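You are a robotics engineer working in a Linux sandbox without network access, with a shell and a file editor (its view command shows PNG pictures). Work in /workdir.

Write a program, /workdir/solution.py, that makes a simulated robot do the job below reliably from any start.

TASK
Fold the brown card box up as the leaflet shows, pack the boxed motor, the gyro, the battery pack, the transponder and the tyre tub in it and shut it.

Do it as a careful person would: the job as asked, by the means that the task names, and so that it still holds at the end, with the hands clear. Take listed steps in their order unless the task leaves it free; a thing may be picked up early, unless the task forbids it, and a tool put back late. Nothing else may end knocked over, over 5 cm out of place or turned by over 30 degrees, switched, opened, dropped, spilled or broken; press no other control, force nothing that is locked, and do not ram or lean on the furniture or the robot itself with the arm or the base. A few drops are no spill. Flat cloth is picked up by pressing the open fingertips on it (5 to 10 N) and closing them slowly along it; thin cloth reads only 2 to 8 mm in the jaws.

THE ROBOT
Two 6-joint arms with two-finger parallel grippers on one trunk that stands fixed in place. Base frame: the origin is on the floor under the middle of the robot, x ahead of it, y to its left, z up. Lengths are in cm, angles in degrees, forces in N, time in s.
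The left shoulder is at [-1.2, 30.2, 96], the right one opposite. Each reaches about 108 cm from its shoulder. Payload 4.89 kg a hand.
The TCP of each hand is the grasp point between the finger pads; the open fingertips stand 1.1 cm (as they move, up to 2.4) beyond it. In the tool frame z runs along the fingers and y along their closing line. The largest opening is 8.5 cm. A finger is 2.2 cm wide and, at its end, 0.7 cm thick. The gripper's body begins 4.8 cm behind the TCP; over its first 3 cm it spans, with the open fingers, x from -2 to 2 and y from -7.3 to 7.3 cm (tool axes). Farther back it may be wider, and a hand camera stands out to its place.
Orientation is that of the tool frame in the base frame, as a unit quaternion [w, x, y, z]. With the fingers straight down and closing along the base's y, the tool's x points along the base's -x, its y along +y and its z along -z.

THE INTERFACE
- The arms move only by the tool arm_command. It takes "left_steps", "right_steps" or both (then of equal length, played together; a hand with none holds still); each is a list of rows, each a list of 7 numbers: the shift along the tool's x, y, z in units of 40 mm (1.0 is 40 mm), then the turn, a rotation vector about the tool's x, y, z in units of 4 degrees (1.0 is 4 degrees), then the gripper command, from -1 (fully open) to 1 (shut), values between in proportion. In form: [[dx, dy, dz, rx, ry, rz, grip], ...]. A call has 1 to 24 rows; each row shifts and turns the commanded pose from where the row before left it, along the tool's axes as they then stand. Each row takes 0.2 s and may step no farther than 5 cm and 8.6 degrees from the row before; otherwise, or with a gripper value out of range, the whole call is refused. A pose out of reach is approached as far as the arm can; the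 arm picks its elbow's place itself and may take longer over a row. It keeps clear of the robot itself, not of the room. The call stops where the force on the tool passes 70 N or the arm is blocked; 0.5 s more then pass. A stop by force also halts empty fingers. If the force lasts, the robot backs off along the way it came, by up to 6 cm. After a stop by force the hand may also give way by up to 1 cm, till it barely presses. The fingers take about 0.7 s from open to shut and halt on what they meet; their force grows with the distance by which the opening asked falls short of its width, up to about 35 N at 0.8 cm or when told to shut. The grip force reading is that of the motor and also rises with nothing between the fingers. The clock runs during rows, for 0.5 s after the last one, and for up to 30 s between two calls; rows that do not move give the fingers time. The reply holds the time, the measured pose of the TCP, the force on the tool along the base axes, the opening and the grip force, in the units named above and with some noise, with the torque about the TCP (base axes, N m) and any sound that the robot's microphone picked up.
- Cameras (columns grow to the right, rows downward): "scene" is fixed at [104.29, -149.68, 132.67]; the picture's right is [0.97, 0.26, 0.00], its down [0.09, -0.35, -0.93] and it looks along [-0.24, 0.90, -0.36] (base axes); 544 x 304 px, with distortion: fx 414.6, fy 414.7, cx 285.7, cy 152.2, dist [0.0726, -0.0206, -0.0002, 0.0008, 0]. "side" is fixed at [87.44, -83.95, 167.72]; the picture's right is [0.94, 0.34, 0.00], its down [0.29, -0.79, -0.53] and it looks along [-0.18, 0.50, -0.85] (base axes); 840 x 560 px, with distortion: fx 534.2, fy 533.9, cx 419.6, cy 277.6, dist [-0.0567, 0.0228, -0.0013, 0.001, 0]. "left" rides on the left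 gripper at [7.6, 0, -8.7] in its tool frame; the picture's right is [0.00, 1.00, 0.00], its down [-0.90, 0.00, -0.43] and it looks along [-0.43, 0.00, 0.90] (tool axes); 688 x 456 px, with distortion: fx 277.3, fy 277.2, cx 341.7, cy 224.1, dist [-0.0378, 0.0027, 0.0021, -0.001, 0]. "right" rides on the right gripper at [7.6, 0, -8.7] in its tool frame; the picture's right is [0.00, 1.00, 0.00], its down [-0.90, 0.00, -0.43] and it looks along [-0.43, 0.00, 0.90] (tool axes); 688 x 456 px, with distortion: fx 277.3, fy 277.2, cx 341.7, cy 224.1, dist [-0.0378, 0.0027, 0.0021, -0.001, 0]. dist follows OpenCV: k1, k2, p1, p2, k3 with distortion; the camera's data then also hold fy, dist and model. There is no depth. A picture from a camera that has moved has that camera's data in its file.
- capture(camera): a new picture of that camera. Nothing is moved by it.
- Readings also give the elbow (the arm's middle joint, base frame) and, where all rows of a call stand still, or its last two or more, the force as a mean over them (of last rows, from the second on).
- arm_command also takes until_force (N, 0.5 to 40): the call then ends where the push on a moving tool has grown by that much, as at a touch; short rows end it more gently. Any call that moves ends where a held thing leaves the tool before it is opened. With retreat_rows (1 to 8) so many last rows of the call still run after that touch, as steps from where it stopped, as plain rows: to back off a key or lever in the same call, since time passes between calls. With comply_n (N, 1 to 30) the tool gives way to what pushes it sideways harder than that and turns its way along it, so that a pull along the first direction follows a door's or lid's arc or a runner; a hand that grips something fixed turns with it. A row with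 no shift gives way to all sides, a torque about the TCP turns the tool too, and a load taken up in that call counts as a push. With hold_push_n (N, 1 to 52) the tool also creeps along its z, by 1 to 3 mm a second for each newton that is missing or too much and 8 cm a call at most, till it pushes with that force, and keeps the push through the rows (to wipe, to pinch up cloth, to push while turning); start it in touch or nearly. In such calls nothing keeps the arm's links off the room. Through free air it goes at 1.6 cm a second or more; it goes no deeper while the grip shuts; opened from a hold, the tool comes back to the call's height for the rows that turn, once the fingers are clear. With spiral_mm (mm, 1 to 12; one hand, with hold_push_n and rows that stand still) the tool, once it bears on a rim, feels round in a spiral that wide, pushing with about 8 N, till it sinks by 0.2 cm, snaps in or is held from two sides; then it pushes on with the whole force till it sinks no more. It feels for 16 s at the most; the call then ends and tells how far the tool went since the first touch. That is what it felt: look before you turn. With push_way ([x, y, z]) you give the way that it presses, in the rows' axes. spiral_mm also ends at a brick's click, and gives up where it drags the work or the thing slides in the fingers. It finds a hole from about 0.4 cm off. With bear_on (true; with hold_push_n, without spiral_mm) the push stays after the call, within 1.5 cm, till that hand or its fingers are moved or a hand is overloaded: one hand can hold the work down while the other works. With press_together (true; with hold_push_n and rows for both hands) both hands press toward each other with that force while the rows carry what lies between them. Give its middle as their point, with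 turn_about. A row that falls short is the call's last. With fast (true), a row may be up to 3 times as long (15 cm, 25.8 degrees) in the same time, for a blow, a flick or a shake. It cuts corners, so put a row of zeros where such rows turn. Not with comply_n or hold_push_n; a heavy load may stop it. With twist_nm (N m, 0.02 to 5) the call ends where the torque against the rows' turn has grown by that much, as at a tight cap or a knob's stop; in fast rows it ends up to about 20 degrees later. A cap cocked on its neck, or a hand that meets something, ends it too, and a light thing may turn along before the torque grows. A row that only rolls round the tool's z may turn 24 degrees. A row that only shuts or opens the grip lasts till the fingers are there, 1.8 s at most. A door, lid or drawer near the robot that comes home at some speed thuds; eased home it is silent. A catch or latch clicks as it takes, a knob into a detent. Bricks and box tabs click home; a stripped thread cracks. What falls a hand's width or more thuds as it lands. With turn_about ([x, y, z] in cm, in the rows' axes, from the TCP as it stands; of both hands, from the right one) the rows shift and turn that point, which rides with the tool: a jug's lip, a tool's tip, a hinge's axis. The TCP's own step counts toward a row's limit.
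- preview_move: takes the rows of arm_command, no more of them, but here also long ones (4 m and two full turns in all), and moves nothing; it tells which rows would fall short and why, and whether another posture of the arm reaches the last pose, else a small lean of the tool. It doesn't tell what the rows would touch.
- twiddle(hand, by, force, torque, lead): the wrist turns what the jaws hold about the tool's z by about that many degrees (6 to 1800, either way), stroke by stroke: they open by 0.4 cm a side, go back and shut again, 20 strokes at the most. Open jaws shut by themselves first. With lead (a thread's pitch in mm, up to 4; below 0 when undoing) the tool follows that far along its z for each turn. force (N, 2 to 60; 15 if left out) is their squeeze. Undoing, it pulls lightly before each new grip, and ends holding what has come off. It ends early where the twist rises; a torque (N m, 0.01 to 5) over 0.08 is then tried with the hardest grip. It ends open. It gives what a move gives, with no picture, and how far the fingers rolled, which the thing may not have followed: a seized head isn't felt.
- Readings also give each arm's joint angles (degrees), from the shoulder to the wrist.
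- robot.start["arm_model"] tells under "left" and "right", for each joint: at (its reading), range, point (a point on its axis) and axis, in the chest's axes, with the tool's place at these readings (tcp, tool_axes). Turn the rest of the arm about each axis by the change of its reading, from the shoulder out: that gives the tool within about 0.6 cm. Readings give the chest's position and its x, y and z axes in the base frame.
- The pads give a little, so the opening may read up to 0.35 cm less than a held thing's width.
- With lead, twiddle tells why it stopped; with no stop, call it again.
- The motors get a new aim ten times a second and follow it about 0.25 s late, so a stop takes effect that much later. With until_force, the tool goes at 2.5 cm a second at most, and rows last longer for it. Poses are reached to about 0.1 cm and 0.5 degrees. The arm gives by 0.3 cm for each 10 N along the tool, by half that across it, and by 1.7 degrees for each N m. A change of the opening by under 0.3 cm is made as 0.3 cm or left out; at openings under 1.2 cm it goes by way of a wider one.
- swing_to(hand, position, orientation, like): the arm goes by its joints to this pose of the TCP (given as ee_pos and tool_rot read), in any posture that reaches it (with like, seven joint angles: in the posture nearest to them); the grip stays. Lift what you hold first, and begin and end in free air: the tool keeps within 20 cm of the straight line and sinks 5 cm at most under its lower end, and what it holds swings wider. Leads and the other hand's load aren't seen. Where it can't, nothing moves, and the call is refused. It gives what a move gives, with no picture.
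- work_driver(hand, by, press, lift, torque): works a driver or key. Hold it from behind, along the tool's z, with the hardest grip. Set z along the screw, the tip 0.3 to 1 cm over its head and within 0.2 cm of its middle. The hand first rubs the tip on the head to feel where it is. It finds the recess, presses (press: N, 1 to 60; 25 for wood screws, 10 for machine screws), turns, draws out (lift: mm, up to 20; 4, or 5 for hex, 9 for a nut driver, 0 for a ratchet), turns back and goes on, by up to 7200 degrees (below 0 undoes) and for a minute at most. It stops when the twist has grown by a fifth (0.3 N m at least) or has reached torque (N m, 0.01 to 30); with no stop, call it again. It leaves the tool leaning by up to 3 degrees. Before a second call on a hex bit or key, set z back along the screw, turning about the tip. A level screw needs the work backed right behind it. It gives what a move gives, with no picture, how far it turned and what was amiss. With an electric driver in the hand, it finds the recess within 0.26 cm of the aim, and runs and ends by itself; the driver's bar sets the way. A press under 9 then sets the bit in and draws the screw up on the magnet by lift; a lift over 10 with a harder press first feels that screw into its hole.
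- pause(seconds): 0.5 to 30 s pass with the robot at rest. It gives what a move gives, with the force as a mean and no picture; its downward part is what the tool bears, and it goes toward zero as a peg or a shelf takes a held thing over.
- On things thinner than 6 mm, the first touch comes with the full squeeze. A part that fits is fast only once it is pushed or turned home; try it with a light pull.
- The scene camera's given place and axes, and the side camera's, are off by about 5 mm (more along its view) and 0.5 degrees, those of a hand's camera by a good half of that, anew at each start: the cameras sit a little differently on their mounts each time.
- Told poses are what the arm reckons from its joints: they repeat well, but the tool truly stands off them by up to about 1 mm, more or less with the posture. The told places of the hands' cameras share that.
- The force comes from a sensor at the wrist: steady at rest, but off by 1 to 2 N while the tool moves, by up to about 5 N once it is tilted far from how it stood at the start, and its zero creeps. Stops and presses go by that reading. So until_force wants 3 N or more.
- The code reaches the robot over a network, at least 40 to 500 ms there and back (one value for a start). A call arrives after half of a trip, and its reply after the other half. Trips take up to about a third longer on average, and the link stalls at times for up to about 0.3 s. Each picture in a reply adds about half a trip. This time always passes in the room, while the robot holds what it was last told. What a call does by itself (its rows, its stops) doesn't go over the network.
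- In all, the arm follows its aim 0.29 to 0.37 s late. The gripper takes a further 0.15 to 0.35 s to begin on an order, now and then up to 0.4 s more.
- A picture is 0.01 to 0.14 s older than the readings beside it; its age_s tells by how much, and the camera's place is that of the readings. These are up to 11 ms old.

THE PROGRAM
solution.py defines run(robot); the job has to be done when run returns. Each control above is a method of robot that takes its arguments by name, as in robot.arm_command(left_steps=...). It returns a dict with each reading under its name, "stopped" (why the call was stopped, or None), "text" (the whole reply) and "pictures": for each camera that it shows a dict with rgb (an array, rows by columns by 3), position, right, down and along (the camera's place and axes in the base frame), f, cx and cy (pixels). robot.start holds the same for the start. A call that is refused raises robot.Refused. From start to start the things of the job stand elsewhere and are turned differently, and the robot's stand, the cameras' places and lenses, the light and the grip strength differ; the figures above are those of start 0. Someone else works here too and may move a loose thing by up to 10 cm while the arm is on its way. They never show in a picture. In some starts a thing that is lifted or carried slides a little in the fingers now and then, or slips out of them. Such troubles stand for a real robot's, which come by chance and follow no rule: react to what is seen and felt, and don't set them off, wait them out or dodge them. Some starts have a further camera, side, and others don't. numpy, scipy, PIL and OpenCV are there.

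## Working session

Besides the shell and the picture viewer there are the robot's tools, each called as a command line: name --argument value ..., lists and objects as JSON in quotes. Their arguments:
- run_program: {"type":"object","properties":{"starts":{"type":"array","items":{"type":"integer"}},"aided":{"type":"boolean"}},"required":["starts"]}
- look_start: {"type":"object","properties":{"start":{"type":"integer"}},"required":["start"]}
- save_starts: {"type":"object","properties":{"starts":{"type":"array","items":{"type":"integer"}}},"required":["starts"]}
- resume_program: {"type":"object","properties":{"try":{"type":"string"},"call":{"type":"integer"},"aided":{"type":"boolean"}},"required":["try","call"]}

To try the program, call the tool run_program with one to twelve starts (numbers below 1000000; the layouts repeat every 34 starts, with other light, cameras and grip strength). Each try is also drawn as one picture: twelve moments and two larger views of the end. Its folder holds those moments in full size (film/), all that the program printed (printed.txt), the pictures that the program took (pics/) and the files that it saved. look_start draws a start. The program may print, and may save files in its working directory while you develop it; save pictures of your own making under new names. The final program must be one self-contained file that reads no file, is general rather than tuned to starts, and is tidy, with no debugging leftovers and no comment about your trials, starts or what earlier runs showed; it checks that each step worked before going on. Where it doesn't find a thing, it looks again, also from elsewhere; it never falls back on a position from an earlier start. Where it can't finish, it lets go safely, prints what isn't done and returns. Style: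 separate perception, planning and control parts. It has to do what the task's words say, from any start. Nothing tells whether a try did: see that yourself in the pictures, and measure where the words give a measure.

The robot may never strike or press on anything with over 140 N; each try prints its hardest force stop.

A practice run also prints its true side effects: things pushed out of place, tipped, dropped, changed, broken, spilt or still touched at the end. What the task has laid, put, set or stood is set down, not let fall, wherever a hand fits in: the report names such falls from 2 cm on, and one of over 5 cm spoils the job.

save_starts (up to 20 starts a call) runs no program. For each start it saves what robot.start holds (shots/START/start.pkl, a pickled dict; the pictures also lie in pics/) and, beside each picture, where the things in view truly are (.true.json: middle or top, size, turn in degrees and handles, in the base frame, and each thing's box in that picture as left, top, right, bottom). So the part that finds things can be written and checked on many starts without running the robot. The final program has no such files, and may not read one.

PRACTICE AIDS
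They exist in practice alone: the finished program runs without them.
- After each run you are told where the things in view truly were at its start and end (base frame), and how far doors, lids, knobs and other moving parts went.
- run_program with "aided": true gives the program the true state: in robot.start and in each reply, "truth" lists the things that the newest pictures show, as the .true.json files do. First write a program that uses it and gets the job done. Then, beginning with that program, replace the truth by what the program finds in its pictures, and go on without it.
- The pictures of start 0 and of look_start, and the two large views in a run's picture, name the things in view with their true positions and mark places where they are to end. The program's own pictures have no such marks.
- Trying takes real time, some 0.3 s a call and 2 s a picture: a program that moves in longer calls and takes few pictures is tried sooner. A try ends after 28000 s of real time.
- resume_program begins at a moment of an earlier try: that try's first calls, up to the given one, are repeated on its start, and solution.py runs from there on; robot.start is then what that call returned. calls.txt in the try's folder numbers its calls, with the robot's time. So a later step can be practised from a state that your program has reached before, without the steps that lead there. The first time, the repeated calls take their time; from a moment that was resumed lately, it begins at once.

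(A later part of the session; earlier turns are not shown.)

```bash
cd /workdir; cat src/f_planning_places.py
```

```text
# ======================================================================================
# Planning: where the box and the parts go
# ======================================================================================

PART_REACH = 3.0
DRAG_LENGTH, SWEEP_LENGTH, SWEEP_HEIGHT = 5.0, 13.0, 5.5
SLOTS = [(4.1, 3.4), (4.1, -2.4), (-1.2, 3.4), (-1.2, -2.4)]
ROUND_SLOT = (-5.8, 0.5)
STOWAGE = ((-8.3, -5.6), (8.3, 6.9))


def clear_of_fixtures(room, box, places):
    """For each place, how far the card would keep from the leaflet and the wall."""
    rim = box.at(np.eye(4)).rim()[::2]
    return block_clearance((rim @ np.swapaxes(places[:, :3, :3], 1, 2) + places[:, None, :3, 3], 0.0), room.fixtures())


def lies_safely(room, places):
    """For each place, whether the box's floor and lid would lie well on the table."""
    return np.min([room.inside(places[:, :3] @ (0, y, 0, 1)) for y in (-WALL_Y, LID_Y, (LID_Y + FLAP_Y) / 2)], 0) > 4.0


def ease_of(room, places, path):
    """For each place of the box, how much room and joint travel the better hand has left along the path."""
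    keys = path[::max(1, len(path) // 9)] + path[-1:]
    best = np.full(len(places), -np.inf)
    for hand, rolled in itertools.product(HANDS, (False, True)):
        poses = places[:, None] @ np.array([point.place for point in placed(keys, np.eye(4), rolled)])
        joints = joints_for(hand, poses.reshape(-1, 4, 4)).reshape(len(places), len(keys), 6)
        fine = np.flatnonzero(np.isfinite(joints).all((1, 2)) & (np.ptp(joints[..., 5], axis=1) < 200) & (best < 5))
        if len(fine):
            balls = arm_balls(hand, joints[fine].reshape(-1, 6), np.tile([point.width for point in keys], len(fine)))
            travel = np.minimum(joints[fine] - JOINT_LOW, JOINT_HIGH - joints[fine]).min((1, 2))
            best[fine] = np.maximum(best[fine], np.minimum(room.clearance(balls).reshape(len(fine), -1).min(1), travel / 4))
    return best


def plan_steps(room, box, steps, hitches):
    """The space that the hands take for all the steps, or None if one of them cannot be done here.

    hitches counts how often each step could not be done at other places; the likeliest to fail are tried first.
    """
    boxes = dict(zip(steps, itertools.accumulate(steps, lambda before, step: before.folded(step.result), initial=box)))
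    taken = []
    for step in sorted(steps, key=lambda step: -hitches[step]):
        team = plan_step(room, boxes[step], step)
        if team is None:
            hitches[step] += 1
            return None
        taken.append(team.balls)
    return joined(*taken)


def plan_place(room, box, steps):
    """A place for the box with room for the steps, not far from where it is, and the space that they take; or None."""
    facing = bearing(box.place[:3, 0]) - bearing(room.table[:3, 0])
    grid = np.array(list(itertools.product(np.arange(14.0, 84, 2), np.arange(6.0, 28, 1.5), facing + np.arange(-65, 66, 5))))
    places = np.array([box.place, *(moved_on_table(room.table, change) for change in grid)])
    costs = np.r_[-1.0, (np.linalg.norm(places[1:, :3, 3] - box.place[:3, 3], axis=1) + np.abs(grid[:, 2] - facing) / 2) / 25]
    places, costs = (column[lies_safely(room, places)] for column in (places, costs))
    ease = np.minimum(clear_of_fixtures(room, box, places), 5.0)
    for path in [step.path for step in steps[::-1]] + (list(tuck_strokes(WALL_LEANS[0])) if SHUTTING in steps else []):
        places, costs, ease = (column[ease > LEAST_ROOM + 0.4] for column in (places, costs, ease))
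        ease = np.minimum(ease, ease_of(room, places, path))
    tried, hitches = [], Counter()
    for place in (places[index] for index in np.argsort(costs - ease) if ease[index] > LEAST_ROOM + 0.4):
        if len(tried) < 50 and all(not is_near(place, earlier, 3, 7) for earlier in tried):
            tried.append(place)
            taken = plan_steps(room, box.at(place), steps, hitches)
            if taken:
                return place, taken
    return None


def finger_turn(start, end):
    """Card that is slid by pressing on it lags behind the fingers, so they turn farther than it should."""
    return np.clip(2.2 * turn_between(start, end)[2], -50, 50)


def plan_route(room, box, goal):
    """Places along which the box slides to the goal, drawn away from the leaflet on the way if need be.

    Card that is slid by pressing on it turns only while it moves, so it goes to and fro if the way is short.
    """
    along, back = room.table[:3, :2].T
    missing = abs(finger_turn(box.place, goal)) / 1.5 - gap(box.place, goal)[0]
    strokes = 0 if box.is_locked else int(max(0.0, missing) / 10 + 0.8)
    shares = np.linspace(0, 1, 4 * max(strokes, 2) + 1)
    sway = np.copysign(3.0, (goal - box.place)[:3, 3] @ along) * sin(360 * strokes * shares)
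    routes = [np.array([shifted(blend(box.place, goal, share), aside * along - detour * sin(180 * share ** 0.6) * back)
                        for share, aside in zip(shares, sway)]) for detour in (0, 3, 6)]
    return max(routes, key=lambda route: min(clear_of_fixtures(room, box, route[1:]).min(), 1.0)
               - 9 * (not lies_safely(room, route[1:]).all()))


def slide_paths(box, route):
    """Paths of a hand that takes the box along the route: by its front wall, or else by pressing on its floor."""
    if box.is_locked:
        grip = FRONT_CREASE.pad((0.15, 2.8), 0, 1.0).opened(3.0)
        return [[(grip.rolled() if rolled else grip).moved(place) for place in route] for rolled in (False, True)]
    angles = np.linspace(-0.5, 0.5, len(route)) * finger_turn(route[0], route[-1])
    return [[fingertip_at(place[:3, 3] + CARD * Z, -Z, turn(Z, start + angle) @ box.place[:3, 0], OPEN)
             for place, angle in zip(route, angles)] for start in range(0, 360, 180 if box.folds else 45)]


def plan_slide(room, box, route):
    """The sweep of the hand that slides the box, from above its start to above its end, or None."""
    sweeps = [sweep_of(room, hand, [path[0].shifted(HOLD_APPROACH * Z), *path, path[-1].shifted(HOLD_APPROACH * Z)])
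              for path in slide_paths(box, route) for hand in HANDS]
    return max((sweep for sweep in sweeps if sweep and sweep.room > LEAST_ROOM), key=lambda sweep: sweep.room, default=None)


def card_balls(box, places):
    """Balls that cover the card at these places."""
    dots = box.at(np.eye(4)).dots()
    return np.array([carry(place, dots) for place in places]), np.full(len(dots), 1.5)


def room_around(points, taken):
    """How far a part at each of the points would keep from the space taken."""
    points, (centres, radii) = np.reshape(points, (-1, 1, 3)) + Z, joined(taken)
    low = centres[0, :, 2] - radii < points[..., 2].max() + 8
    return ball_clearance((points, np.array([PART_REACH])), (centres[:, low], radii[low]))


def parking_places(room, start, near, taken, others):
    """Free places on the table, with their costs, not far from the point near; a hand can take a part there from above."""
    spots = carry(room.table, list(itertools.product(np.arange(5.0, 96, 2), np.arange(5.0, 46, 2), [0])))
    free = np.minimum(room_around(spots, taken), block_clearance((spots[:, None], PART_REACH), room.fixtures()))
    for place in others:
        free = np.minimum(free, np.linalg.norm(spots - place[:3, 3], axis=1) - 2 * PART_REACH)
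    upright = np.array([pose(spot) for spot in spots])
    ease = np.min([ease_of(room, upright, [fingertip_at(up * Z, -Z, closing, 5.0) for up in (0.5, 9)]) for closing in (X, Y)], 0)
    costs = np.linalg.norm(spots - near, axis=1) / 25 - np.minimum(free, 5.0) - 0.3 * np.minimum(ease, 3.0)
    picked = []
    for index in np.argsort(costs):
        if free[index] > 1.5 and ease[index] > LEAST_ROOM and len(picked) < 12 and all(
                np.linalg.norm(spots[index] - spots[earlier]) > 4 for earlier in picked):
            picked.append(index)
    return [(costs[index] + abs(angle) / 200, pose(spots[index], turn(Z, angle) @ start[:3, :3]))
            for index in picked for angle in range(-135, 181, 45)]


def stowage_room(part, place):
    """How far a part at this place in the box's frame keeps from where the wings and the flap come down."""
    points = carry(place, part.waist)[:, :2]
    return min((points - STOWAGE[0]).min(), (STOWAGE[1] - points).min())


def off_slot(part, place):
    """How far a part at this place in the box's frame is off the slots, which leave room for all."""
    if part.is_round:
        return np.linalg.norm(place[:2, 3] - ROUND_SLOT)
    return np.linalg.norm(place[:2, 3] - SLOTS, axis=1).min() + 2 * abs(place[0, 0])


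def slot_places(room, box, part, leeway):
    """Places in the box for a part, within leeway of a slot, with their costs; those by the side wall go first."""
    others = box.at(np.eye(4)).load_blocks(without=part)
    spots = [*SLOTS, ROUND_SLOT, *itertools.product(np.arange(-6.2, 6.3, 0.4), np.arange(-3.9, 5.2, 0.6))]
    choices = []
    for spot, angle in itertools.product(spots, (90,) if part.is_round else (90, 0)):
        place = pose((*spot, CARD), turn(Z, angle))
        free = min(stowage_room(part, place) + 0.4, block_clearance((carry(place, part.waist)[None], 0.0), others)[0])
        if off_slot(part, place) < leeway and free > 0.6 and room.inside(carry(box.place, place[:3, 3])) > 0.5:
            choices.append((off_slot(part, place) - 4 * min(free, 1.0) + 1.5 * (spot[0] < 1.5), place))
    picked = []
    for cost, place in sorted(choices, key=lambda choice: choice[0]):
        if len(picked) < 14 and not any(is_near(place, earlier, 1.5, 45) for _, earlier in picked):
            picked.append((cost, place))
    return [(cost, box.place @ place @ pose(np.zeros(3), turn(Z, angle)))
            for cost, place in picked for angle in range(0, 360, 30 if part.is_round else 180)]


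def grasp_on(part, angle, lean, depth=np.inf):
    """The fingers close along angle, and reach no farther than depth beyond the part's near end."""
    closing, ahead = heading(angle), np.copysign(1, lean) * heading(angle + 90)
    half_length = part.size[0 if abs(sin(angle)) > 0.7 else 1] / 2
    reach, lean = min(0.8 * abs(sin(lean)), depth - half_length), abs(lean)
    sides = part.waist[part.waist @ ahead < reach + 2.6] @ closing
    tip = reach * ahead + (sides.min() + sides.max()) / 2 * closing + (0.75 + 0.8 * sin(lean)) * Z
    return fingertip_at(tip, ahead * sin(lean) - Z * cos(lean), closing, np.ptp(sides))


def grasps_on(part, rough=False):
    """The ways to hold a part, in its frame, with their costs; rough ones reach farther, but may turn it."""
    angles = range(0, 360, 30 if part.is_round else 90)
    grasps = [(abs(lean) / 30, grasp_on(part, angle, lean)) for angle in angles for lean in (0, 15, -15, 30, -30, 44, -44, 56, -56)]
    for angle, twist, lean, depth in itertools.product(angles, (0, 12, -12, 24, -24), (44, -44, 56, -56), (2.0, 1.3)):
        if rough and not (part.is_round and (twist or depth < 2)):
            grasps.append((5 - depth + abs(twist) / 12 + abs(lean) / 30, grasp_on(part, angle + twist, lean, depth)))
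    return [(cost + (grasp.width > part.size[1] + 1), grasp) for cost, grasp in grasps]


@dataclass
class Transfer:
    """A hand's grasp on a part, in the part's frame, and how it takes the part from start to goal."""
    part: Part
    hand: str
    grasp: Waypoint
    spare: float
    start: np.ndarray
    goal: np.ndarray
    height: float = 0.0

    def approach(self):
        around = self.grasp.moved(self.start).opened(self.grasp.width + self.spare)
        return [around.drawn_back(4.0).shifted(5 * Z), around.drawn_back(1.0).shifted(2.5 * Z), around]

    def carriage(self):
        ends = [self.grasp.moved(place) for place in (self.start, self.goal)]
        return [ends[0], *(end.shifted(self.height * Z) for end in ends), ends[1]]

    def retreat(self):
        loose = self.grasp.moved(self.goal).opened(self.grasp.width + 0.9)
        return [loose, loose.shifted(HOLD_APPROACH * Z)]


def plan_transfers(room, part, start, goals, blocks, rough=False):
    """Yields ways to take the part from start to one of the goals, which come with costs; the cheapest first."""
    def passes_over(transfer):
        corners = carry(np.linalg.inv(transfer.grasp.place), part.corners)
        high = np.array([carry(point.place, corners) for point in refined(transfer.carriage()[1:3], 1.0, 12)])
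        return block_clearance((high, 0.0), blocks + room.fixtures()).min() > 1.8

    choices = []
    for hand, (cost, grasp) in itertools.product(HANDS, grasps_on(part, rough) if goals else []):
        takes = (Transfer(part, hand, grasp, spare, start, start) for spare in (2.6, 1.4))
        take = next((take for take in takes if is_clear(room, hand, take.approach(), blocks)), None)
        if take:
            ends = joints_for(hand, [goal @ grasp.place for _, goal in goals])
            choices += [(cost - take.spare / 2 + more + gap(start, goal)[1] / 300, replace(take, goal=goal))
                        for (more, goal), end in zip(goals, ends) if np.isfinite(end).all()]
    for _, transfer in sorted(choices, key=lambda choice: choice[0])[:1500]:
        if is_clear(room, transfer.hand, transfer.retreat(), blocks):
            lifts = filter(passes_over, (replace(transfer, height=height) for height in (5.0, 8.5, 13.0, 18.0)))
            yield from itertools.islice((lift for lift in lifts if is_clear(room, lift.hand, lift.carriage(), blocks)), 1)


def corrected(room, transfer, seen, blocks):
    """The transfer made to begin where the part is seen, as nearly as the arm can follow; or None."""
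    starts = (seen, pose(seen[:3, 3], transfer.start[:3, :3]), transfer.start)
    for start in starts if is_near(seen, transfer.start, 2.0, 20.0) else ():
        change = replace(transfer, start=start)
        if is_near(start, seen, 0.5, 9.0) and is_clear(room, change.hand, change.approach() + change.carriage(), blocks, 0.4):
            return change
    return None


def plan_fetchings(room, part, start, stops, goals, blocks):
    """Yields ways to take the part to one of the stops, from which it can then be taken on to one of the goals."""
    leads_on = {}
    for transfer in plan_transfers(room, part, start, stops if goals else [], blocks, rough=True):
        stop = transfer.goal[:3, 3 if part.is_round else slice(4)].tobytes()
        if stop not in leads_on:
            leads_on[stop] = next(plan_transfers(room, part, transfer.goal, goals, blocks), None)
        if leads_on[stop]:
            yield transfer


def homeward(room, place):
    """The bearing from a place to the front half of the table's middle."""
    return bearing(carry(room.table, (Room.LENGTH / 2, 10, 0)) - place[:3, 3])


def plan_drag(room, part, start, blocks):
    """A hand and the path on which its fingertips press on the part and draw it toward the table's middle, or None."""
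    inset = np.array(part.size[:2]) / 2 - 1.1
    spots = [carry(start, (*(inset * side), part.size[2])) for side in itertools.product((-1, 0, 1), repeat=2)]
    choices = []
    for hand in HANDS:
        toward = bearing(SHOULDER[hand] - start[:3, 3])
        keys = list(itertools.product(spots, range(32, 69, 6), toward + np.arange(-92, 93, 4), range(0, 360, 90)))
        touches = [standing_on(*key) for key in keys]
        joints = joints_for(hand, [touch.place for touch in touches], slack=0.5)
        fine = np.flatnonzero(np.isfinite(joints[:, 0]))
        for index, least in zip(fine, room.clearance(arm_balls(hand, joints[fine], 0.0)) if len(fine) else []):
            depth = np.dot(start[:3, 3] - keys[index][0], heading(toward))
            choices.append((min(least, 2.0) + 0.6 * depth + min(joints[index, 2], 20) / 15, hand, touches[index]))
    ways = [way for way in DRAG_LENGTH * np.array([heading(homeward(room, start) + aside) for aside in (0, 25, -25, 50, -50)])
            if block_clearance((carry(shifted(start, way), part.waist)[None], 0.0), blocks + room.fixtures())[0] > 1.0]
    for (_, hand, touch), way in itertools.product(sorted(choices, key=lambda choice: -choice[0])[:60], ways):
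        path = [touch.drawn_back(3.0).shifted(4 * Z), touch.shifted(Z), touch, touch.shifted(way), touch.shifted(way + 4 * Z)]
        if is_clear(room, hand, path, blocks, slack=0.5):
            return hand, path
    return None


def is_in_reach(room, part, place):
    """Whether a hand could take the part or draw it nearer, if it lay alone and a little farther off."""
    place = shifted(place, -0.6 * heading(homeward(room, place)))
    takes = (Transfer(part, hand, grasp, 1.4, place, place) for _, grasp in grasps_on(part, rough=True) for hand in HANDS)
    return any(is_clear(room, take.hand, take.approach(), []) for take in takes) or bool(plan_drag(room, part, place, []))


def airway(start, end, bulge):
    return [shifted(blend(start, end, share), sin(180 * share) * bulge) for share in np.linspace(0, 1, 9)]


def plan_sweeping(room, box, start, blocks):
    """How a hand lifts the empty box, tilts it, sweeps a far part nearer with one wing and sets it back; or None."""
    raised = shifted(box.place, SWEEP_HEIGHT * Z)
    for aside, sign, roll, pitch, bulge in itertools.product(
            sorted(range(-70, 71, 5), key=abs), SIDES.values(), (35, 45, 55), (16, 8), np.outer((-6, -12, -18), room.table[:3, 1])):
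        push = heading(homeward(room, start) + aside)
        tilt = frame(Z, np.cross(Z, sign * push)) @ turn(Y, sign * roll) @ turn(X, -pitch)
        behind = pose(start[:3, 3] - (PART_REACH + 2.5) * push + 0.8 * Z - tilt @ (sign * WING_X, WING_MIDDLE + 1.5, 0), tilt)
        swept = shifted(behind, SWEEP_LENGTH * turn(Z, -np.clip(aside, -10, 10)) @ push)
        flight = np.array([*airway(raised, shifted(behind, SWEEP_HEIGHT * Z), bulge), behind, blend(behind, swept, 0.5), swept,
                           *airway(shifted(swept, SWEEP_HEIGHT * Z), raised, bulge)])
        if clear_of_fixtures(room, box, flight).min() > 1.8 and block_clearance(card_balls(box, flight), blocks).min() > -0.5:
            slide = plan_slide(room, box, [box.place, *flight, box.place])
            if slide and slide.room > 1.5:
                return replace(slide, balls=joined(slide.balls, card_balls(box, flight)))
    return None
```

```bash
cd /workdir; cat src/h_job.py
```

```text
# ======================================================================================
# The job
# ======================================================================================

TRIES = 8
WIDE_VIEWS = [(25, 22), (72, 22)]
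CLOSE_VIEWS = [(86, 32), (14, 32), (86, 12), (14, 12), (50, 14)]


class Job:
    """Keeps what is known of the box and the parts, and takes the steps one by one."""

    def __init__(self, robot):
        self.arms = Arms(robot)
        self.first_pictures = [Picture(camera, shot) for camera, shot in robot.start["pictures"].items() if camera != "side"]
        self.hands = Hands(self.arms, find_room(self.first_pictures))
        self.mounts, self.warmths = {}, {}
        self.box, self.loose, self.offered, self.tidied = None, {}, set(), set()
        self.attempt, self.confirmations = 0, 0
        self.steps = [*FOLDING, *CLOSING]

    @property
    def room(self):
        return self.hands.room

    def loose_blocks(self, without=None):
        return [part.block(place) for part, place in self.loose.items() if part != without]

    def about(self, without=None):
        """The blocks that the box and the parts take up."""
        return self.loose_blocks(without) + (self.box.blocks() + self.box.load_blocks(without) if self.box else [])

    def unpacked(self):
        return [part for part in PARTS if not self.box or part not in self.box.load]

    def place_of(self, part):
        return self.box.place @ self.box.load[part] if part in self.box.load else self.loose.get(part)

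    def book(self, part, place, overhang=0.4):
        """Notes that the part is at this place: packed if it lies well inside the folded box, or else loose."""
        inside = np.linalg.inv(self.box.place) @ place
        self.box.load.pop(part, None)
        self.loose.pop(part, None)
        if self.box.is_locked and stowage_room(part, inside) > -overhang:
            self.box.load[part] = shifted(inside, (CARD - inside[2, 3]) * Z)
        else:
            self.loose[part] = shifted(place, (self.room.top - place[2, 3]) * Z)

    def left_undone(self):
        return ([step.title for step in self.steps if step in FOLDING] + [f"pack the {part.name}" for part in self.unpacked()]
                + [step.title for step in self.steps if step in CLOSING])

    def do_all(self):
        self.persist(self.settle_in)
        while self.steps[0] in FOLDING:
            self.persist(self.fold)
        self.persist(lambda: self.make_room(self.steps))
        for _ in range(5 * len(PARTS)):
            if not self.persist(self.pack_next):
                break
        if self.unpacked():
            raise Trouble("the parts do not go into the box")
        while self.steps:
            self.persist(self.fold)

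    def persist(self, action):
        """Does the action; after a mishap, draws back, looks the table over and tries again."""
        self.confirmations = 0
        for self.attempt in range(TRIES):
            try:
                if self.attempt or self.box is None:
                    self.survey()
                return action()
            except (Trouble, ValueError) as trouble:
                print(f"Mishap: {trouble}.")
                self.hands.withdraw()
        raise Trouble(f"no success in {TRIES} tries")

    # ---- looking -----------------------------------------------------------------------

    def look(self, camera):
        return Picture(camera, self.arms.look(camera), self.mounts.get(camera, np.eye(4)), self.warmths.get(camera))

    def view(self, target, distance, **options):
        """A list with a picture of the target from about this distance; empty if no camera gets there."""
        blocks = self.about() + [block(self.room.table, (0, 0, 0), (Room.LENGTH, Room.DEPTH, 3))]
        hand = self.hands.go_to_view(target, distance, blocks, **options)
        return [self.look(hand)] if hand else []

    def view_box(self, distance=40.0, **options):
        dots = self.box.dots()
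        return self.view((dots.min(0) + dots.max(0)) / 2, distance, **options)

    def survey(self):
        """Looks the table over for the leaflet, the box and the loose parts, and looks closer while one is missing."""
        table = self.room.table
        pictures = [picture for spot in WIDE_VIEWS for picture in self.view(carry(table, (*spot, 0)), 52, wide=table[:3, 0])]
        if self.box is None:
            self.hands.room = find_room(self.first_pictures + pictures)
        elif pictures:
            self.room.leaflet = find_leaflet(pictures, table)
        last, box, sought = self.box, None, list(PARTS) if self.unpacked() else []
        for spot in [*CLOSE_VIEWS, None]:
            box = box or find_box(pictures, self.room, self.box)
            if box and self.box is None:
                box, _ = calibrate([picture for picture in self.first_pictures if picture.camera in HANDS] + pictures,
                                   self.room, box, self.mounts)
            if box:
                self.box = box
                sought = [part for part in sought if not self.sight(part, pictures, 1.0)]
            missing = [part.name for part in self.unpacked() if part in sought] if box else ["box"]
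            if not missing:
                self.confirmations = self.confirmations + 1 if last and gap(last.place, box.place)[0] < 0.8 else 0
                return self.inspect() if self.box.load and self.steps[0] is RAISING else None
            if spot:
                pictures += self.view(carry(table, (*spot, 0)), 36)
        raise Trouble("cannot find the " + " and the ".join(missing))

    def inspect(self):
        """Takes a closer look at the open box and at what lies in it."""
        pictures = self.view(carry(self.box.place, 4 * Y), 30.0)
        self.box = track_box(pictures, self.room, self.box) or self.box
        for part in list(self.box.load):
            self.sight(part, pictures)

    def sight(self, part, pictures, tolerance=0.0):
        """Books the part where the pictures show it, unless that is within tolerance; returns whether they show it."""
        seen, known = find_part(pictures, self.room, self.box, part, part in self.offered), self.place_of(part)
        if seen is not None and known is not None:
            seen = part.matched(seen, known)
        if seen is not None and (known is None or not is_near(seen, known, tolerance, 12 * tolerance)):
            self.book(part, seen)
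        return seen is not None

    def locate(self, part, hand):
        """The part's place as this hand sees it, or else as it is seen from elsewhere."""
        if not (self.sight(part, [self.look(hand)])
                or self.sight(part, self.view(self.place_of(part)[:3, 3], 26.0, unlike=[self.arms.place(hand)]))):
            raise Trouble(f"the {part.name} is not in sight")
        return self.place_of(part)

    def check_place(self, hand):
        """A glance from where the hand is; it is overruled once two surveys running have found the box in its place."""
        if self.confirmations < 2 and has_moved(self.look(hand), self.room, self.box, self.loose_blocks()):
            raise Trouble("the box is not where it was")

    def check_fold(self, step, outcomes):
        """Sees where the box stands now, and that the panel rests where it should; with more looks if in doubt."""
        self.box, pictures, stands = self.box.folded(step.result), [], []
        middle = (self.box.dots().mean(0) + carry(self.box.motions()[step.panel], PANELS[step.panel].dots).mean(0)) / 2
        for looks, distance in enumerate((35.0, 30.0, 32.0)[:step.looks + 1], 1):
            for picture in self.view(middle, distance, wide=self.box.place[:3, 1], unlike=stands):
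                pictures.append(picture)
                stands.append(self.arms.place(picture.camera))
            seen = self.box.folded(fold_state(pictures, self.room, self.box, step.panel, outcomes))
            box = track_box(pictures, self.room, seen) or find_box(pictures, self.room, seen) or find_box(
                pictures, self.room, self.box)
            if box:
                self.box = self.box.at(box.place)
                seen = self.box.folded(fold_state(pictures, self.room, self.box, step.panel, outcomes))
                if step.is_done(seen.folds) and looks >= step.looks:
                    self.box = seen
                    return
        self.box = seen
        raise Trouble(f"the card has not stayed as it should on trying to {step.title}" if box else "the box is not in sight")

    # ---- making room -------------------------------------------------------------------

    def settle_in(self):
        """Brings the blank to where it can be folded, and has each camera see it from two sides to learn its error."""
        self.make_room(self.steps)
        pictures = []
        for hand in HANDS:
            pictures += self.view_box(38.0, hands=[hand])
            pictures += self.view_box(27.0, hands=[hand], unlike=[self.arms.place(hand)])
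        self.box, seen = calibrate(pictures, self.room, self.box, self.mounts)
        if not seen:
            raise Trouble("the box is not where it was")
        self.warmths = usual_warmths(pictures, self.room)

    def make_room(self, steps):
        """Slides the box to where the steps can be done, or as many as possible, and takes the parts out of the way."""
        plans = (plan_place(self.room, self.box, steps[:count]) for count in sorted({len(steps), max(1, len(steps) - 1), 1})[::-1])
        goal, taken = next(filter(None, plans), (None, None))
        if goal is None:
            raise Trouble(f"no place on the table leaves room to {steps[0].title}")
        for _ in range(6):
            if is_near(self.box.place, goal, 1.0, 2.5):
                break
            route = plan_route(self.room, self.box, goal)
            slide = plan_slide(self.room, self.box, route)
            if slide is None:
                raise Trouble("no hand can slide the box")
            self.clear_away(joined(taken, slide.balls), card_balls(self.box, route))
            self.slide(slide)
        self.clear_away(taken, card_balls(self.box, [self.box.place]))

    def in_the_way(self, part, taken):
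        return room_around(self.loose[part][:3, 3], taken)[0] < 0.3

    def clear_away(self, work, card):
        """Parks the parts that lie where the hands will work, or that the card would come up to."""
        for part, place in list(self.loose.items()):
            now, nearest = (room_around(place[:3, 3], (card[0][:count], card[1]))[0] for count in (1, None))
            if self.in_the_way(part, work) or nearest < min(now - 0.7, 1.0):
                goals = self.parking_places(part, place[:3, 3], joined(work, card))
                if not self.move_part(plan_transfers(self.room, part, place, goals, self.about(part), rough=True)):
                    raise Trouble(f"the {part.name} cannot be taken out of the way")

    def parking_places(self, part, near, taken):
        return parking_places(self.room, self.loose[part], near, taken, [place for each, place in self.loose.items() if each != part])

    def slide(self, slide):
        hand, (_, *path, above) = slide.hand, slide.path
        self.hands.bring(hand, slide.path, self.about())
        self.check_place(hand)
        if self.box.is_locked:
            self.arms.follow(hand, path[:1], step=1.5)
            self.arms.grip(hand, 0.0)
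            self.arms.follow(hand, [point.opened(0.0) for point in path], step=1.0, angle=3, wait=2)
            self.arms.grip(hand, above.width)
        else:
            self.hands.drag(hand, path, SLIDE_FORCE, step=1.5)
        self.arms.follow(hand, [above], step=2.5)
        self.box = self.box.at(shifted(self.box.place, (path[-1].place - path[0].place)[:3, 3]))
        box = find_box(self.view_box(), self.room, self.box)
        if box is None:
            raise Trouble("the box is not seen after it was slid")
        self.box = box

    # ---- folding -----------------------------------------------------------------------

    def take_up(self, step):
        """Holds the card down, and brings the other hand to the start of the step's path."""
        team = plan_step(self.room, self.box, step)
        if team is None or any(self.in_the_way(part, team.balls) for part in self.loose):
            self.make_room(self.steps)
            team = plan_step(self.room, self.box, step)
        if team is None:
            raise Trouble(f"the hands have no room to {step.title}")
        holder, hold = other(team.hand), team.hold.moved(self.box.place)
        opening = placed(step.path[:2], self.box.place, team.rolled)
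        self.hands.bring(holder, [hold.shifted(HOLD_APPROACH * Z), hold], self.about())
        self.check_place(holder)
        self.hands.take_hold(holder, hold, HOLD_FORCES[step.held])
        if not self.hands.try_travel(team.hand, opening[0], self.about()):
            raise Trouble(f"the {team.hand} arm has no free way")
        self.check_place(team.hand)
        self.arms.follow(team.hand, opening, step=2.5, wait=2)
        self.arms.settle(team.hand)
        return team

    def fold(self):
        step = self.steps[0]
        raised = self.box.folds.get(step.panel, 0)
        work = step.again if step.again and raised > 35 else step
        team, place, outcomes = self.take_up(work), self.box.place, step.outcomes
        try:
            if work.crease and raised < 12:
                place, stayed = self.hands.lift_edge(team.hand, work.crease, place, team.rolled, work.press, self.attempt)
                if work.pinch and not stayed:
                    raise Trouble("the edge slipped off the finger")
            stroke = placed(work.stroke if work.crease else work.stroke[2:], place, team.rolled)
            self.arms.follow(team.hand, stroke, step=work.pace, angle=3, wait=2)
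            pinch, rocking = (placed(path, place, team.rolled) for path in (work.pinch, rocking_stroke()))
            if pinch and self.hands.pinch_home(team.hand, pinch, rocking):
                outcomes = [step.result]
            if team.together:
                self.hands.work_together({hand: placed(path, place) for hand, path in team.together.items()})
        except Trouble as trouble:
            print(f"Mishap: {trouble}.")
            self.hands.withdraw()
        self.check_fold(step, outcomes)
        self.steps.pop(0)

    # ---- packing -----------------------------------------------------------------------

    def move_part(self, transfers):
        """Does the first of the transfers for which the hand has a free way; returns whether there was one."""
        hitches = Counter()
        for transfer in transfers:
            if hitches[transfer.hand] < 3 and self.hands.reach(transfer.hand, transfer.approach() + transfer.carriage(), self.about()):
                self.carry_out(transfer)
                return True
            hitches[transfer.hand] += 1
        return False

    def carry_out(self, transfer):
        part, hand = transfer.part, transfer.hand
        transfer = corrected(self.room, transfer, self.locate(part, hand), self.about(part))
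        if transfer is None:
            raise Trouble(f"the {part.name} does not lie as it seemed to")
        self.hands.bring(hand, transfer.approach() + transfer.carriage(), self.about())
        if self.box.is_locked:
            self.offered.add(part)
        self.hands.transfer(transfer)
        self.book(part, transfer.goal)
        if part in self.box.load:
            self.check_place(hand)
        self.locate(part, hand)

    def packings(self, part, leeway):
        """Ways to put the part into the box, and then ways to bring it to where a hand can do that."""
        start, blocks = self.place_of(part), self.about(part)
        slots = slot_places(self.room, self.box, part, leeway)
        yield from plan_transfers(self.room, part, start, slots, blocks)
        if part in self.loose:
            stops = self.parking_places(part, (start + self.box.place)[:3, 3] / 2, card_balls(self.box, [self.box.place]))
            yield from plan_fetchings(self.room, part, start, stops, slots, blocks)

    def draw_near(self, part):
        """Draws a part that the fingers cannot get round a little nearer; returns whether a hand could."""
        for _ in range(3):
            start = self.loose[part]
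            hand, path = plan_drag(self.room, part, start, self.about(part)) or (None, None)
            if not hand or not self.hands.reach(hand, path, self.about()):
                return False
            if is_near(self.locate(part, hand), start, 0.4, 10.0):
                break
        self.hands.bring(hand, path, self.about())
        self.arms.follow(hand, path[:2], step=1.5)
        self.hands.drag(hand, path[2:-1], DRAG_FORCE, step=0.5)
        self.arms.follow(hand, path[-1:], step=1.5, wait=2)
        self.locate(part, hand)
        return True

    def pack_next(self):
        """Takes a part toward a slot in the box, the nearest first and the round one last; returns whether one was left."""
        parts = sorted(self.loose, key=lambda part: (part.is_round, gap(self.loose[part], self.box.place)[0]))
        if not parts:
            return False
        for part in [part for part, place in self.box.load.items() if off_slot(part, place) > 1.1 and part not in self.tidied]:
            self.tidied.add(part)
            if self.move_part(self.packings(part, 0.8)):
                return True
        for part in parts:
            if any(self.move_part(self.packings(part, leeway)) for leeway in (0.8, np.inf)):
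                return True
            self.book(part, self.loose[part], overhang=1.6)
            if part in self.box.load or self.draw_near(part):
                return True
        raise Trouble(f"no hand can take the {parts[0].name}")


def run(robot):
    job = Job(robot)
    try:
        job.do_all()
        print("The box is folded, packed and shut.")
    except Trouble as trouble:
        print(f"Stopped: {trouble}. Not done: {'; '.join(job.left_undone())}.")
    finally:
        job.hands.withdraw()
```

```bash
cd /workdir; cat src/g_control.py
```

```text
# ======================================================================================
# Control
# ======================================================================================

MOST_ROWS = 24
HOLD_FORCES = {"floor": 30.0, "lid": 30.0, "top": 18.0}
SLIDE_FORCE, DRAG_FORCE = 15.0, 8.0
STIFFNESS = 23.0
BESIDE, RIM_HEIGHTS, FREE_OVERHANGS = 0.6, (0.03, 0.07, -0.02, -0.2), (2.0, 3.0, 1.0)
NARROWEST_PART, LOCKED_WALL = 1.4, 1.15


class OutOfReach(Trouble):
    """An arm has stopped short of a pose without meeting anything."""


class Arms:
    """Moves the arms along waypoints and keeps track of what they were told."""

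    def __init__(self, robot):
        self.robot = robot
        self.readings, self.sounds = dict(robot.start), ""
        self.aim = {hand: Waypoint(self.place(hand), min(OPEN, self.width(hand))) for hand in HANDS}

    def place(self, hand):
        w, x, y, z = self.readings[f"{hand}_tool_rot"]
        return pose(self.readings[f"{hand}_ee_pos"], Rotation.from_quat([x, y, z, w]).as_matrix())

    def width(self, hand):
        return self.readings[f"{hand}_width"]

    def force(self, hand):
        return np.array(self.readings[f"{hand}_force"], float)

    def balls(self, hand):
        angles = self.readings[f"{hand}_joint angles"]
        return arm_balls(hand, np.array([[*angles[:2], *angles[3:]]], float), self.aim[hand].width)

    def call(self, control, **arguments):
        try:
            reply = control(**arguments)
        except self.robot.Refused as refusal:
            raise Trouble(f"the robot refused: {refusal}") from refusal
        self.readings.update(reply)
        return reply

    def look(self, camera):
        return self.call(self.robot.capture, camera=camera)["pictures"][camera]

    @staticmethod
    def row(start, end):
        shift = start.place[:3, :3].T @ (end.place[:3, 3] - start.place[:3, 3]) / 4
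        return [*map(float, shift), *map(float, turn_between(start.place, end.place) / 4),
                float(np.clip(1 - 2 * end.width / OPEN, -1, 1))]

    def move(self, paths, step=4.5, angle=8.0, wait=0, until=None):
        """The hands follow their paths in step, then wait so many rows; with until, returns whether they met something."""
        options = {"until_force": until} if until else {}
        paths = {hand: [*path, *path[-1:] * wait] for hand, path in paths.items()}
        while all(paths.values()):
            paths = dict(zip(paths, refined_together([[self.aim[hand], *path] for hand, path in paths.items()], step, angle)))
            rows = {f"{hand}_steps": [self.row(*leg) for leg in zip(path, path[1:MOST_ROWS + 1])] for hand, path in paths.items()}
            reply = self.call(self.robot.arm_command, **rows, **options)
            self.sounds += " ".join(re.findall(r"heard: (.*)", reply["text"]))
            shortfalls = re.findall(r"short by ([\d.]+) cm and ([\d.]+) degrees", reply["text"])
            stopped, short = reply["stopped"] or "", any(float(by) > 0.4 or float(turned) > 3 for by, turned in shortfalls)
            last = min([len(*list(rows.values())[:1]), *map(int, re.findall(r"row (\d+)", stopped)[:1])])
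            for hand, path in paths.items():
                self.aim[hand] = Waypoint(self.place(hand), path[last].width) if stopped or short else path[last]
            if stopped and len(paths) == 1:
                self.take_up_aim(other(*paths))
            if until and stopped and "left the tool" not in stopped:
                return True
            if stopped and "left the tool" not in stopped:
                raise Trouble(stopped)
            if short:
                raise OutOfReach("a pose was out of reach")
            paths = {hand: path[last + (not stopped):] for hand, path in paths.items()}
        return False

    def follow(self, hand, path, **options):
        return self.move({hand: path}, **options)

    def take_up_aim(self, hand):
        """A stop makes both hands forget their aims; this gives the bystander its aim and its push back."""
        aim, self.aim[hand] = self.aim[hand], Waypoint(self.place(hand), self.aim[hand].width)
        if gap(aim.place, self.place(hand))[0] > 0.25:
            self.follow(hand, [aim], step=0.6, wait=1)

    def settle(self, hand):
        """In free air: takes out what the hand stands off its aim, and returns the force that it reads."""
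        aim = self.aim[hand]
        self.aim[hand] = Waypoint(self.place(hand), aim.width)
        self.follow(hand, [aim], wait=2)
        return self.force(hand)

    def grip(self, hand, width, wait=3):
        self.follow(hand, [self.aim[hand].opened(width)], wait=wait)

    def press(self, hand, way, force, unloaded, most=1.8, friction=0.0):
        """Moves the aim along way till the hand pushes with this force, over what its friction on the table takes."""
        def missing():
            return force + np.dot(self.force(hand) - unloaded, way + friction * Z)

        moved = 0.0
        for _ in range(6):
            if abs(missing()) < 0.08 * force + 1:
                break
            further = min(missing() / STIFFNESS * (1.0 if missing() > 0 else 0.6), most - moved)
            moved += further
            self.follow(hand, [self.aim[hand].shifted(further * way)], step=0.15, wait=3)
        return missing() < 0.4 * force


class Hands:
    """Brings the hands to their work without touching anything on the way."""

    def __init__(self, arms, room):
        self.arms, self.room = arms, room
        self.hold = None

    def try_travel(self, hand, goal, blocks):
        self.arms.aim[hand] = Waypoint(self.arms.place(hand), self.arms.aim[hand].width)
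        path = plan_travel(self.room, hand, self.arms.aim[hand], goal, blocks, self.arms.balls(other(hand)))
        with suppress(OutOfReach):
            if path:
                self.arms.follow(hand, path, wait=2)
            return path is not None
        return False

    def make_way(self, hand, work, blocks):
        """Takes a hand that is not needed out of the space that the other will work in, if it can."""
        if self.hold and self.hold[0] == hand:
            self.let_go()
        places = rest_places(self.room, hand, self.arms.aim[hand], work, self.arms.balls(other(hand)))
        return any(self.try_travel(hand, place, blocks) for place in places)

    def reach(self, hand, path, blocks, keep_free=None):
        """Brings the hand to the start of a path, with the other arm out of the way; returns whether it could."""
        if self.hold and self.hold[0] == hand:
            self.let_go()
        work = balls_at(hand, refined(path, 2.5, 12))
        if keep_free:
            work = joined(work, keep_free)
        if ball_clearance(self.arms.balls(other(hand)), work).min() < ENOUGH_ROOM + ARM_GAP:
            if not self.make_way(other(hand), work, blocks):
                return False
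        if self.try_travel(hand, path[0], blocks):
            return True
        way = [self.arms.aim[hand], *(plan_travel(self.room, hand, self.arms.aim[hand], path[0], blocks) or [])]
        return (len(way) > 1 and self.make_way(other(hand), joined(work, balls_at(hand, way)), blocks)
                and self.try_travel(hand, path[0], blocks))

    def go_to_view(self, target, distance, blocks, hands=HANDS, wide=None, unlike=()):
        """Takes a camera to where it sees the target, from another side than the unlike views; returns its hand."""
        self.let_go()
        choices = []
        for hand in hands:
            bystander = self.arms.balls(other(hand))
            for cost, view in view_places(self.room, hand, self.arms.aim[hand], target, distance, blocks, wide, unlike)[:4]:
                choices.append((cost + (ball_clearance(bystander, sight_balls(view, target))[0] < ENOUGH_ROOM), hand, view))
        for _, hand, view in sorted(choices, key=lambda choice: choice[0]):
            if self.reach(hand, [view], blocks, sight_balls(view, target)):
                return hand
        return None

    def bring(self, hand, path, blocks):
        if not self.reach(hand, path, blocks):
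            raise Trouble(f"the {hand} arm has no free way")

    def bear_down(self, hand, point, force):
        """Comes down from above the point and presses on it."""
        self.arms.follow(hand, [point.shifted(0.8 * Z)], step=2.5, wait=2)
        unloaded = self.arms.settle(hand)
        self.arms.follow(hand, [point.shifted(-0.6 * force / STIFFNESS * Z)], step=0.4, wait=3)
        if not self.arms.press(hand, -Z, force, unloaded):
            raise Trouble(f"the {hand} hand meets nothing to press on")

    def drag(self, hand, path, force, step):
        """Presses on the path's first point, and keeps the pressure on to its end."""
        self.bear_down(hand, path[0], force)
        depth = (self.arms.aim[hand].place - path[0].place)[2, 3]
        self.arms.follow(hand, [point.shifted(depth * Z) for point in path], step=step, angle=6, wait=2)

    def take_hold(self, hand, point, force):
        self.hold = (hand, point)
        self.bear_down(hand, point, force)

    def ease_off(self, hand, point):
        """Lifts a pressing hand to the point; the jerk of a finger that comes unstuck may stop it once."""
        try:
            self.arms.follow(hand, [point], step=0.5, wait=2)
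        except Trouble:
            self.arms.follow(hand, [point], step=0.5, wait=2)

    def let_go(self):
        if self.hold:
            (hand, point), self.hold = self.hold, None
            self.ease_off(hand, point.shifted(0.5 * Z))
            with suppress(Trouble):
                self.arms.follow(hand, [point.shifted(HOLD_APPROACH * Z)], step=2.5)

    def feel_level(self, hand, point, unloaded):
        """Comes down on the point; returns how much higher than that the hand finds a surface, or None."""
        for depth in (0.25, 0.45):
            self.arms.follow(hand, [point.shifted(-depth * Z)], step=0.3, wait=3)
            push = (self.arms.force(hand) - unloaded)[2]
            if push > 1.8:
                return (self.arms.place(hand) - point.place)[2, 3] + push / 80
        return None

    def meet_edge(self, hand, edge, outward, push, unloaded):
        """Moves the finger in till it bears on something; returns how far outside the expected edge that is."""
        self.arms.follow(hand, [self.arms.aim[hand].shifted(-0.3 * outward)], step=0.15, wait=3)
        if not self.arms.press(hand, -outward, push, unloaded, most=1.5, friction=0.4):
            raise Trouble("the finger does not meet the card's edge")
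        return np.dot((self.arms.place(hand) - edge.place)[:3, 3], outward)

    def bear_on_edge(self, hand, edge, outward, push, unloaded, attempt):
        """Brings the finger to bear on the flat card's edge: from the table or, beyond its rim, about level with it."""
        def go(*spots):
            self.arms.follow(hand, [edge.shifted(out * outward + up * Z) for out, up in spots], step=0.4, wait=2)

        overhang = -self.room.inside(edge.place[:3, 3] + OPEN / 2 * outward)
        is_free = overhang > FREE_OVERHANGS[attempt % len(FREE_OVERHANGS)]
        level = None if is_free else self.feel_level(hand, edge.shifted(BESIDE * outward), unloaded)
        go((BESIDE, -0.3 if level is None else level - 0.15))
        out = self.meet_edge(hand, edge, outward, push, unloaded) - 0.45
        if is_free or (level is not None and (out < 0 or overhang < -2.5)):
            return
        # What the finger has met may be the rim or the card; the level just behind it tells which.
        go((out + 0.85, -0.3 if level is None else level), (out + 0.85, 0.8), (out, 0.8))
        self.arms.settle(hand)
        level = max(self.feel_level(hand, edge.shifted(out * outward), unloaded) or 0.0, -0.1)
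        if level < CARD / 2:
            go((out, level - 0.15))
        else:
            height = min(level - CARD, 0.1) + RIM_HEIGHTS[(attempt - int(overhang > 0.3)) % len(RIM_HEIGHTS)]
            go((out, 0.8), (out + 0.85, 0.8), (out + 0.85, height))
            self.arms.settle(hand)
        self.meet_edge(hand, edge, outward, push, unloaded)

    def lift_edge(self, hand, crease, place, rolled, push, attempt):
        """Lifts the flat panel by its edge; returns the box's place as it was felt, and whether the edge stayed on the pad."""
        outward, (edge,) = place[:3, :3] @ crease.outward, placed([crease.pad((crease.length, 0))], place, rolled)
        self.arms.follow(hand, [edge.shifted(BESIDE * outward + 0.8 * Z)], step=1.0, wait=2)
        unloaded = self.arms.settle(hand)
        self.bear_on_edge(hand, edge, outward, push, unloaded, attempt)
        felt = (self.arms.aim[hand].place - edge.place)[:3, 3] + (self.arms.force(hand) - unloaded) / STIFFNESS
        place = shifted(place, np.dot(felt, outward) * outward)
        rise, leave = crease.lift(push / STIFFNESS)
        self.arms.follow(hand, placed(rise, place, rolled), step=0.3, wait=2)
        stayed = np.dot(self.arms.force(hand) - unloaded, outward) > 0.35 * push
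        self.arms.follow(hand, placed(leave, place, rolled), step=1.0)
        return place, stayed

    def pinch_home(self, hand, path, rocking):
        """Pinches the rolled wall together, rocking while it sticks on the way; returns whether its tabs locked."""
        for _ in range(3):
            self.arms.sounds = ""
            self.arms.follow(hand, path, step=0.5, angle=3, wait=2)
            for _ in range(6):
                if "click" not in self.arms.sounds and self.arms.width(hand) > LOCKED_WALL:
                    self.arms.follow(hand, rocking, step=0.5, angle=3)
            thickness = self.arms.width(hand)
            self.arms.grip(hand, path[0].width)
            locked = "click" in self.arms.sounds or 2 * CARD < thickness < LOCKED_WALL
            if locked or not LOCKED_WALL < thickness < path[0].width - 0.5:
                break
        if not locked:
            self.arms.grip(hand, OPEN)
        self.arms.follow(hand, [self.arms.aim[hand].shifted(FREE_HEIGHT * Z)], step=2.5, wait=2)
        return locked

    def work_together(self, paths):
        """The holding hand leaves its hold, and both go on along their paths in step unless the card resists."""
        (holder, _), self.hold = self.hold, None
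        self.ease_off(holder, paths[holder][0])
        if self.arms.move(paths, step=0.35, angle=2, wait=2, until=16):
            raise Trouble("the card does not give way")

    def holds_part(self, hand):
        return self.arms.aim[hand].width == 0 and self.arms.width(hand) > NARROWEST_PART

    def take_part(self, transfer):
        hand, arms = transfer.hand, self.arms
        try:
            if arms.follow(hand, transfer.approach(), step=1.0, wait=1, until=7):
                raise Trouble(f"the fingers met something beside the {transfer.part.name}")
            arms.grip(hand, 0.0, wait=4)
            if not self.holds_part(hand) or arms.width(hand) > transfer.grasp.width + 0.8:
                raise Trouble(f"the fingers did not close on the {transfer.part.name}")
        except Trouble:
            arms.grip(hand, transfer.approach()[0].width)
            arms.follow(hand, transfer.approach()[1::-1], step=1.5)
            raise

    def carry_part(self, hand, path):
        self.arms.follow(hand, [point.opened(0.0) for point in path], step=2.0, angle=6, wait=2)
        if not self.holds_part(hand):
            raise Trouble("the part slipped out of the fingers")

    def set_down(self, hand, point):
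        """Lowers the part till it stands and lets go, unless it meets nothing, or something well above the point."""
        arms, point = self.arms, point.opened(0.0)
        stands = (arms.follow(hand, [point.shifted(0.9 * Z)], step=1.0, wait=2, until=6)
                  or arms.follow(hand, [point.shifted(-1.6 * Z)], step=0.15, wait=2, until=4))
        if not stands or (arms.place(hand) - point.place)[2, 3] > 1.4:
            raise Trouble("the part cannot be set down in its place")
        arms.grip(hand, arms.width(hand) + 1.0)
        arms.follow(hand, [arms.aim[hand].shifted(HOLD_APPROACH * Z)], step=1.5, wait=2)

    def transfer(self, transfer):
        """Takes a part to the transfer's goal, or puts it back if it cannot be set down there."""
        hand, (start, *way, goal) = transfer.hand, transfer.carriage()
        self.take_part(transfer)
        try:
            self.carry_part(hand, way)
            self.set_down(hand, goal)
        except Trouble:
            if self.holds_part(hand):
                here = self.arms.aim[hand]
                self.carry_part(hand, [here.shifted((way[0].place - here.place)[2, 3] * Z), way[0]])
                self.set_down(hand, start)
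            raise

    def withdraw(self):
        """Lets go of the card, and lifts both hands clear of the table as far as they can."""
        for hand in sorted(HANDS, key=lambda hand: bool(self.hold) and hand == self.hold[0]):
            with suppress(Trouble):
                if self.hold and hand == self.hold[0]:
                    self.let_go()
                else:
                    self.lift_clear(hand)

    def lift_clear(self, hand):
        """Sets down and lets go of whatever is between the fingers, and lifts the hand."""
        if self.holds_part(hand):
            here = self.arms.aim[hand]
            self.arms.follow(hand, [here.shifted((self.room.top - here.place[2, 3]) * Z)], step=0.4, until=5)
        if self.arms.width(hand) > self.arms.aim[hand].width + 0.15:
            self.arms.grip(hand, min(OPEN, self.arms.width(hand) + 1.5))
        start = self.arms.aim[hand]
        rise = self.room.top + 1.5 * FREE_HEIGHT - start.place[2, 3]
        for by in (rise, rise / 2) if rise > 0 else ():
            path = [start.drawn_back(min(by, 2.0)), start.drawn_back(min(by, 2.0)).shifted(by * Z)]
            sweep = sweep_of(self.room, hand, path, slack=0.7)
            if sweep and sweep.room > min(0.0, self.room.clearance(self.arms.balls(hand))[0]):
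                return self.arms.follow(hand, path, step=1.5)
```

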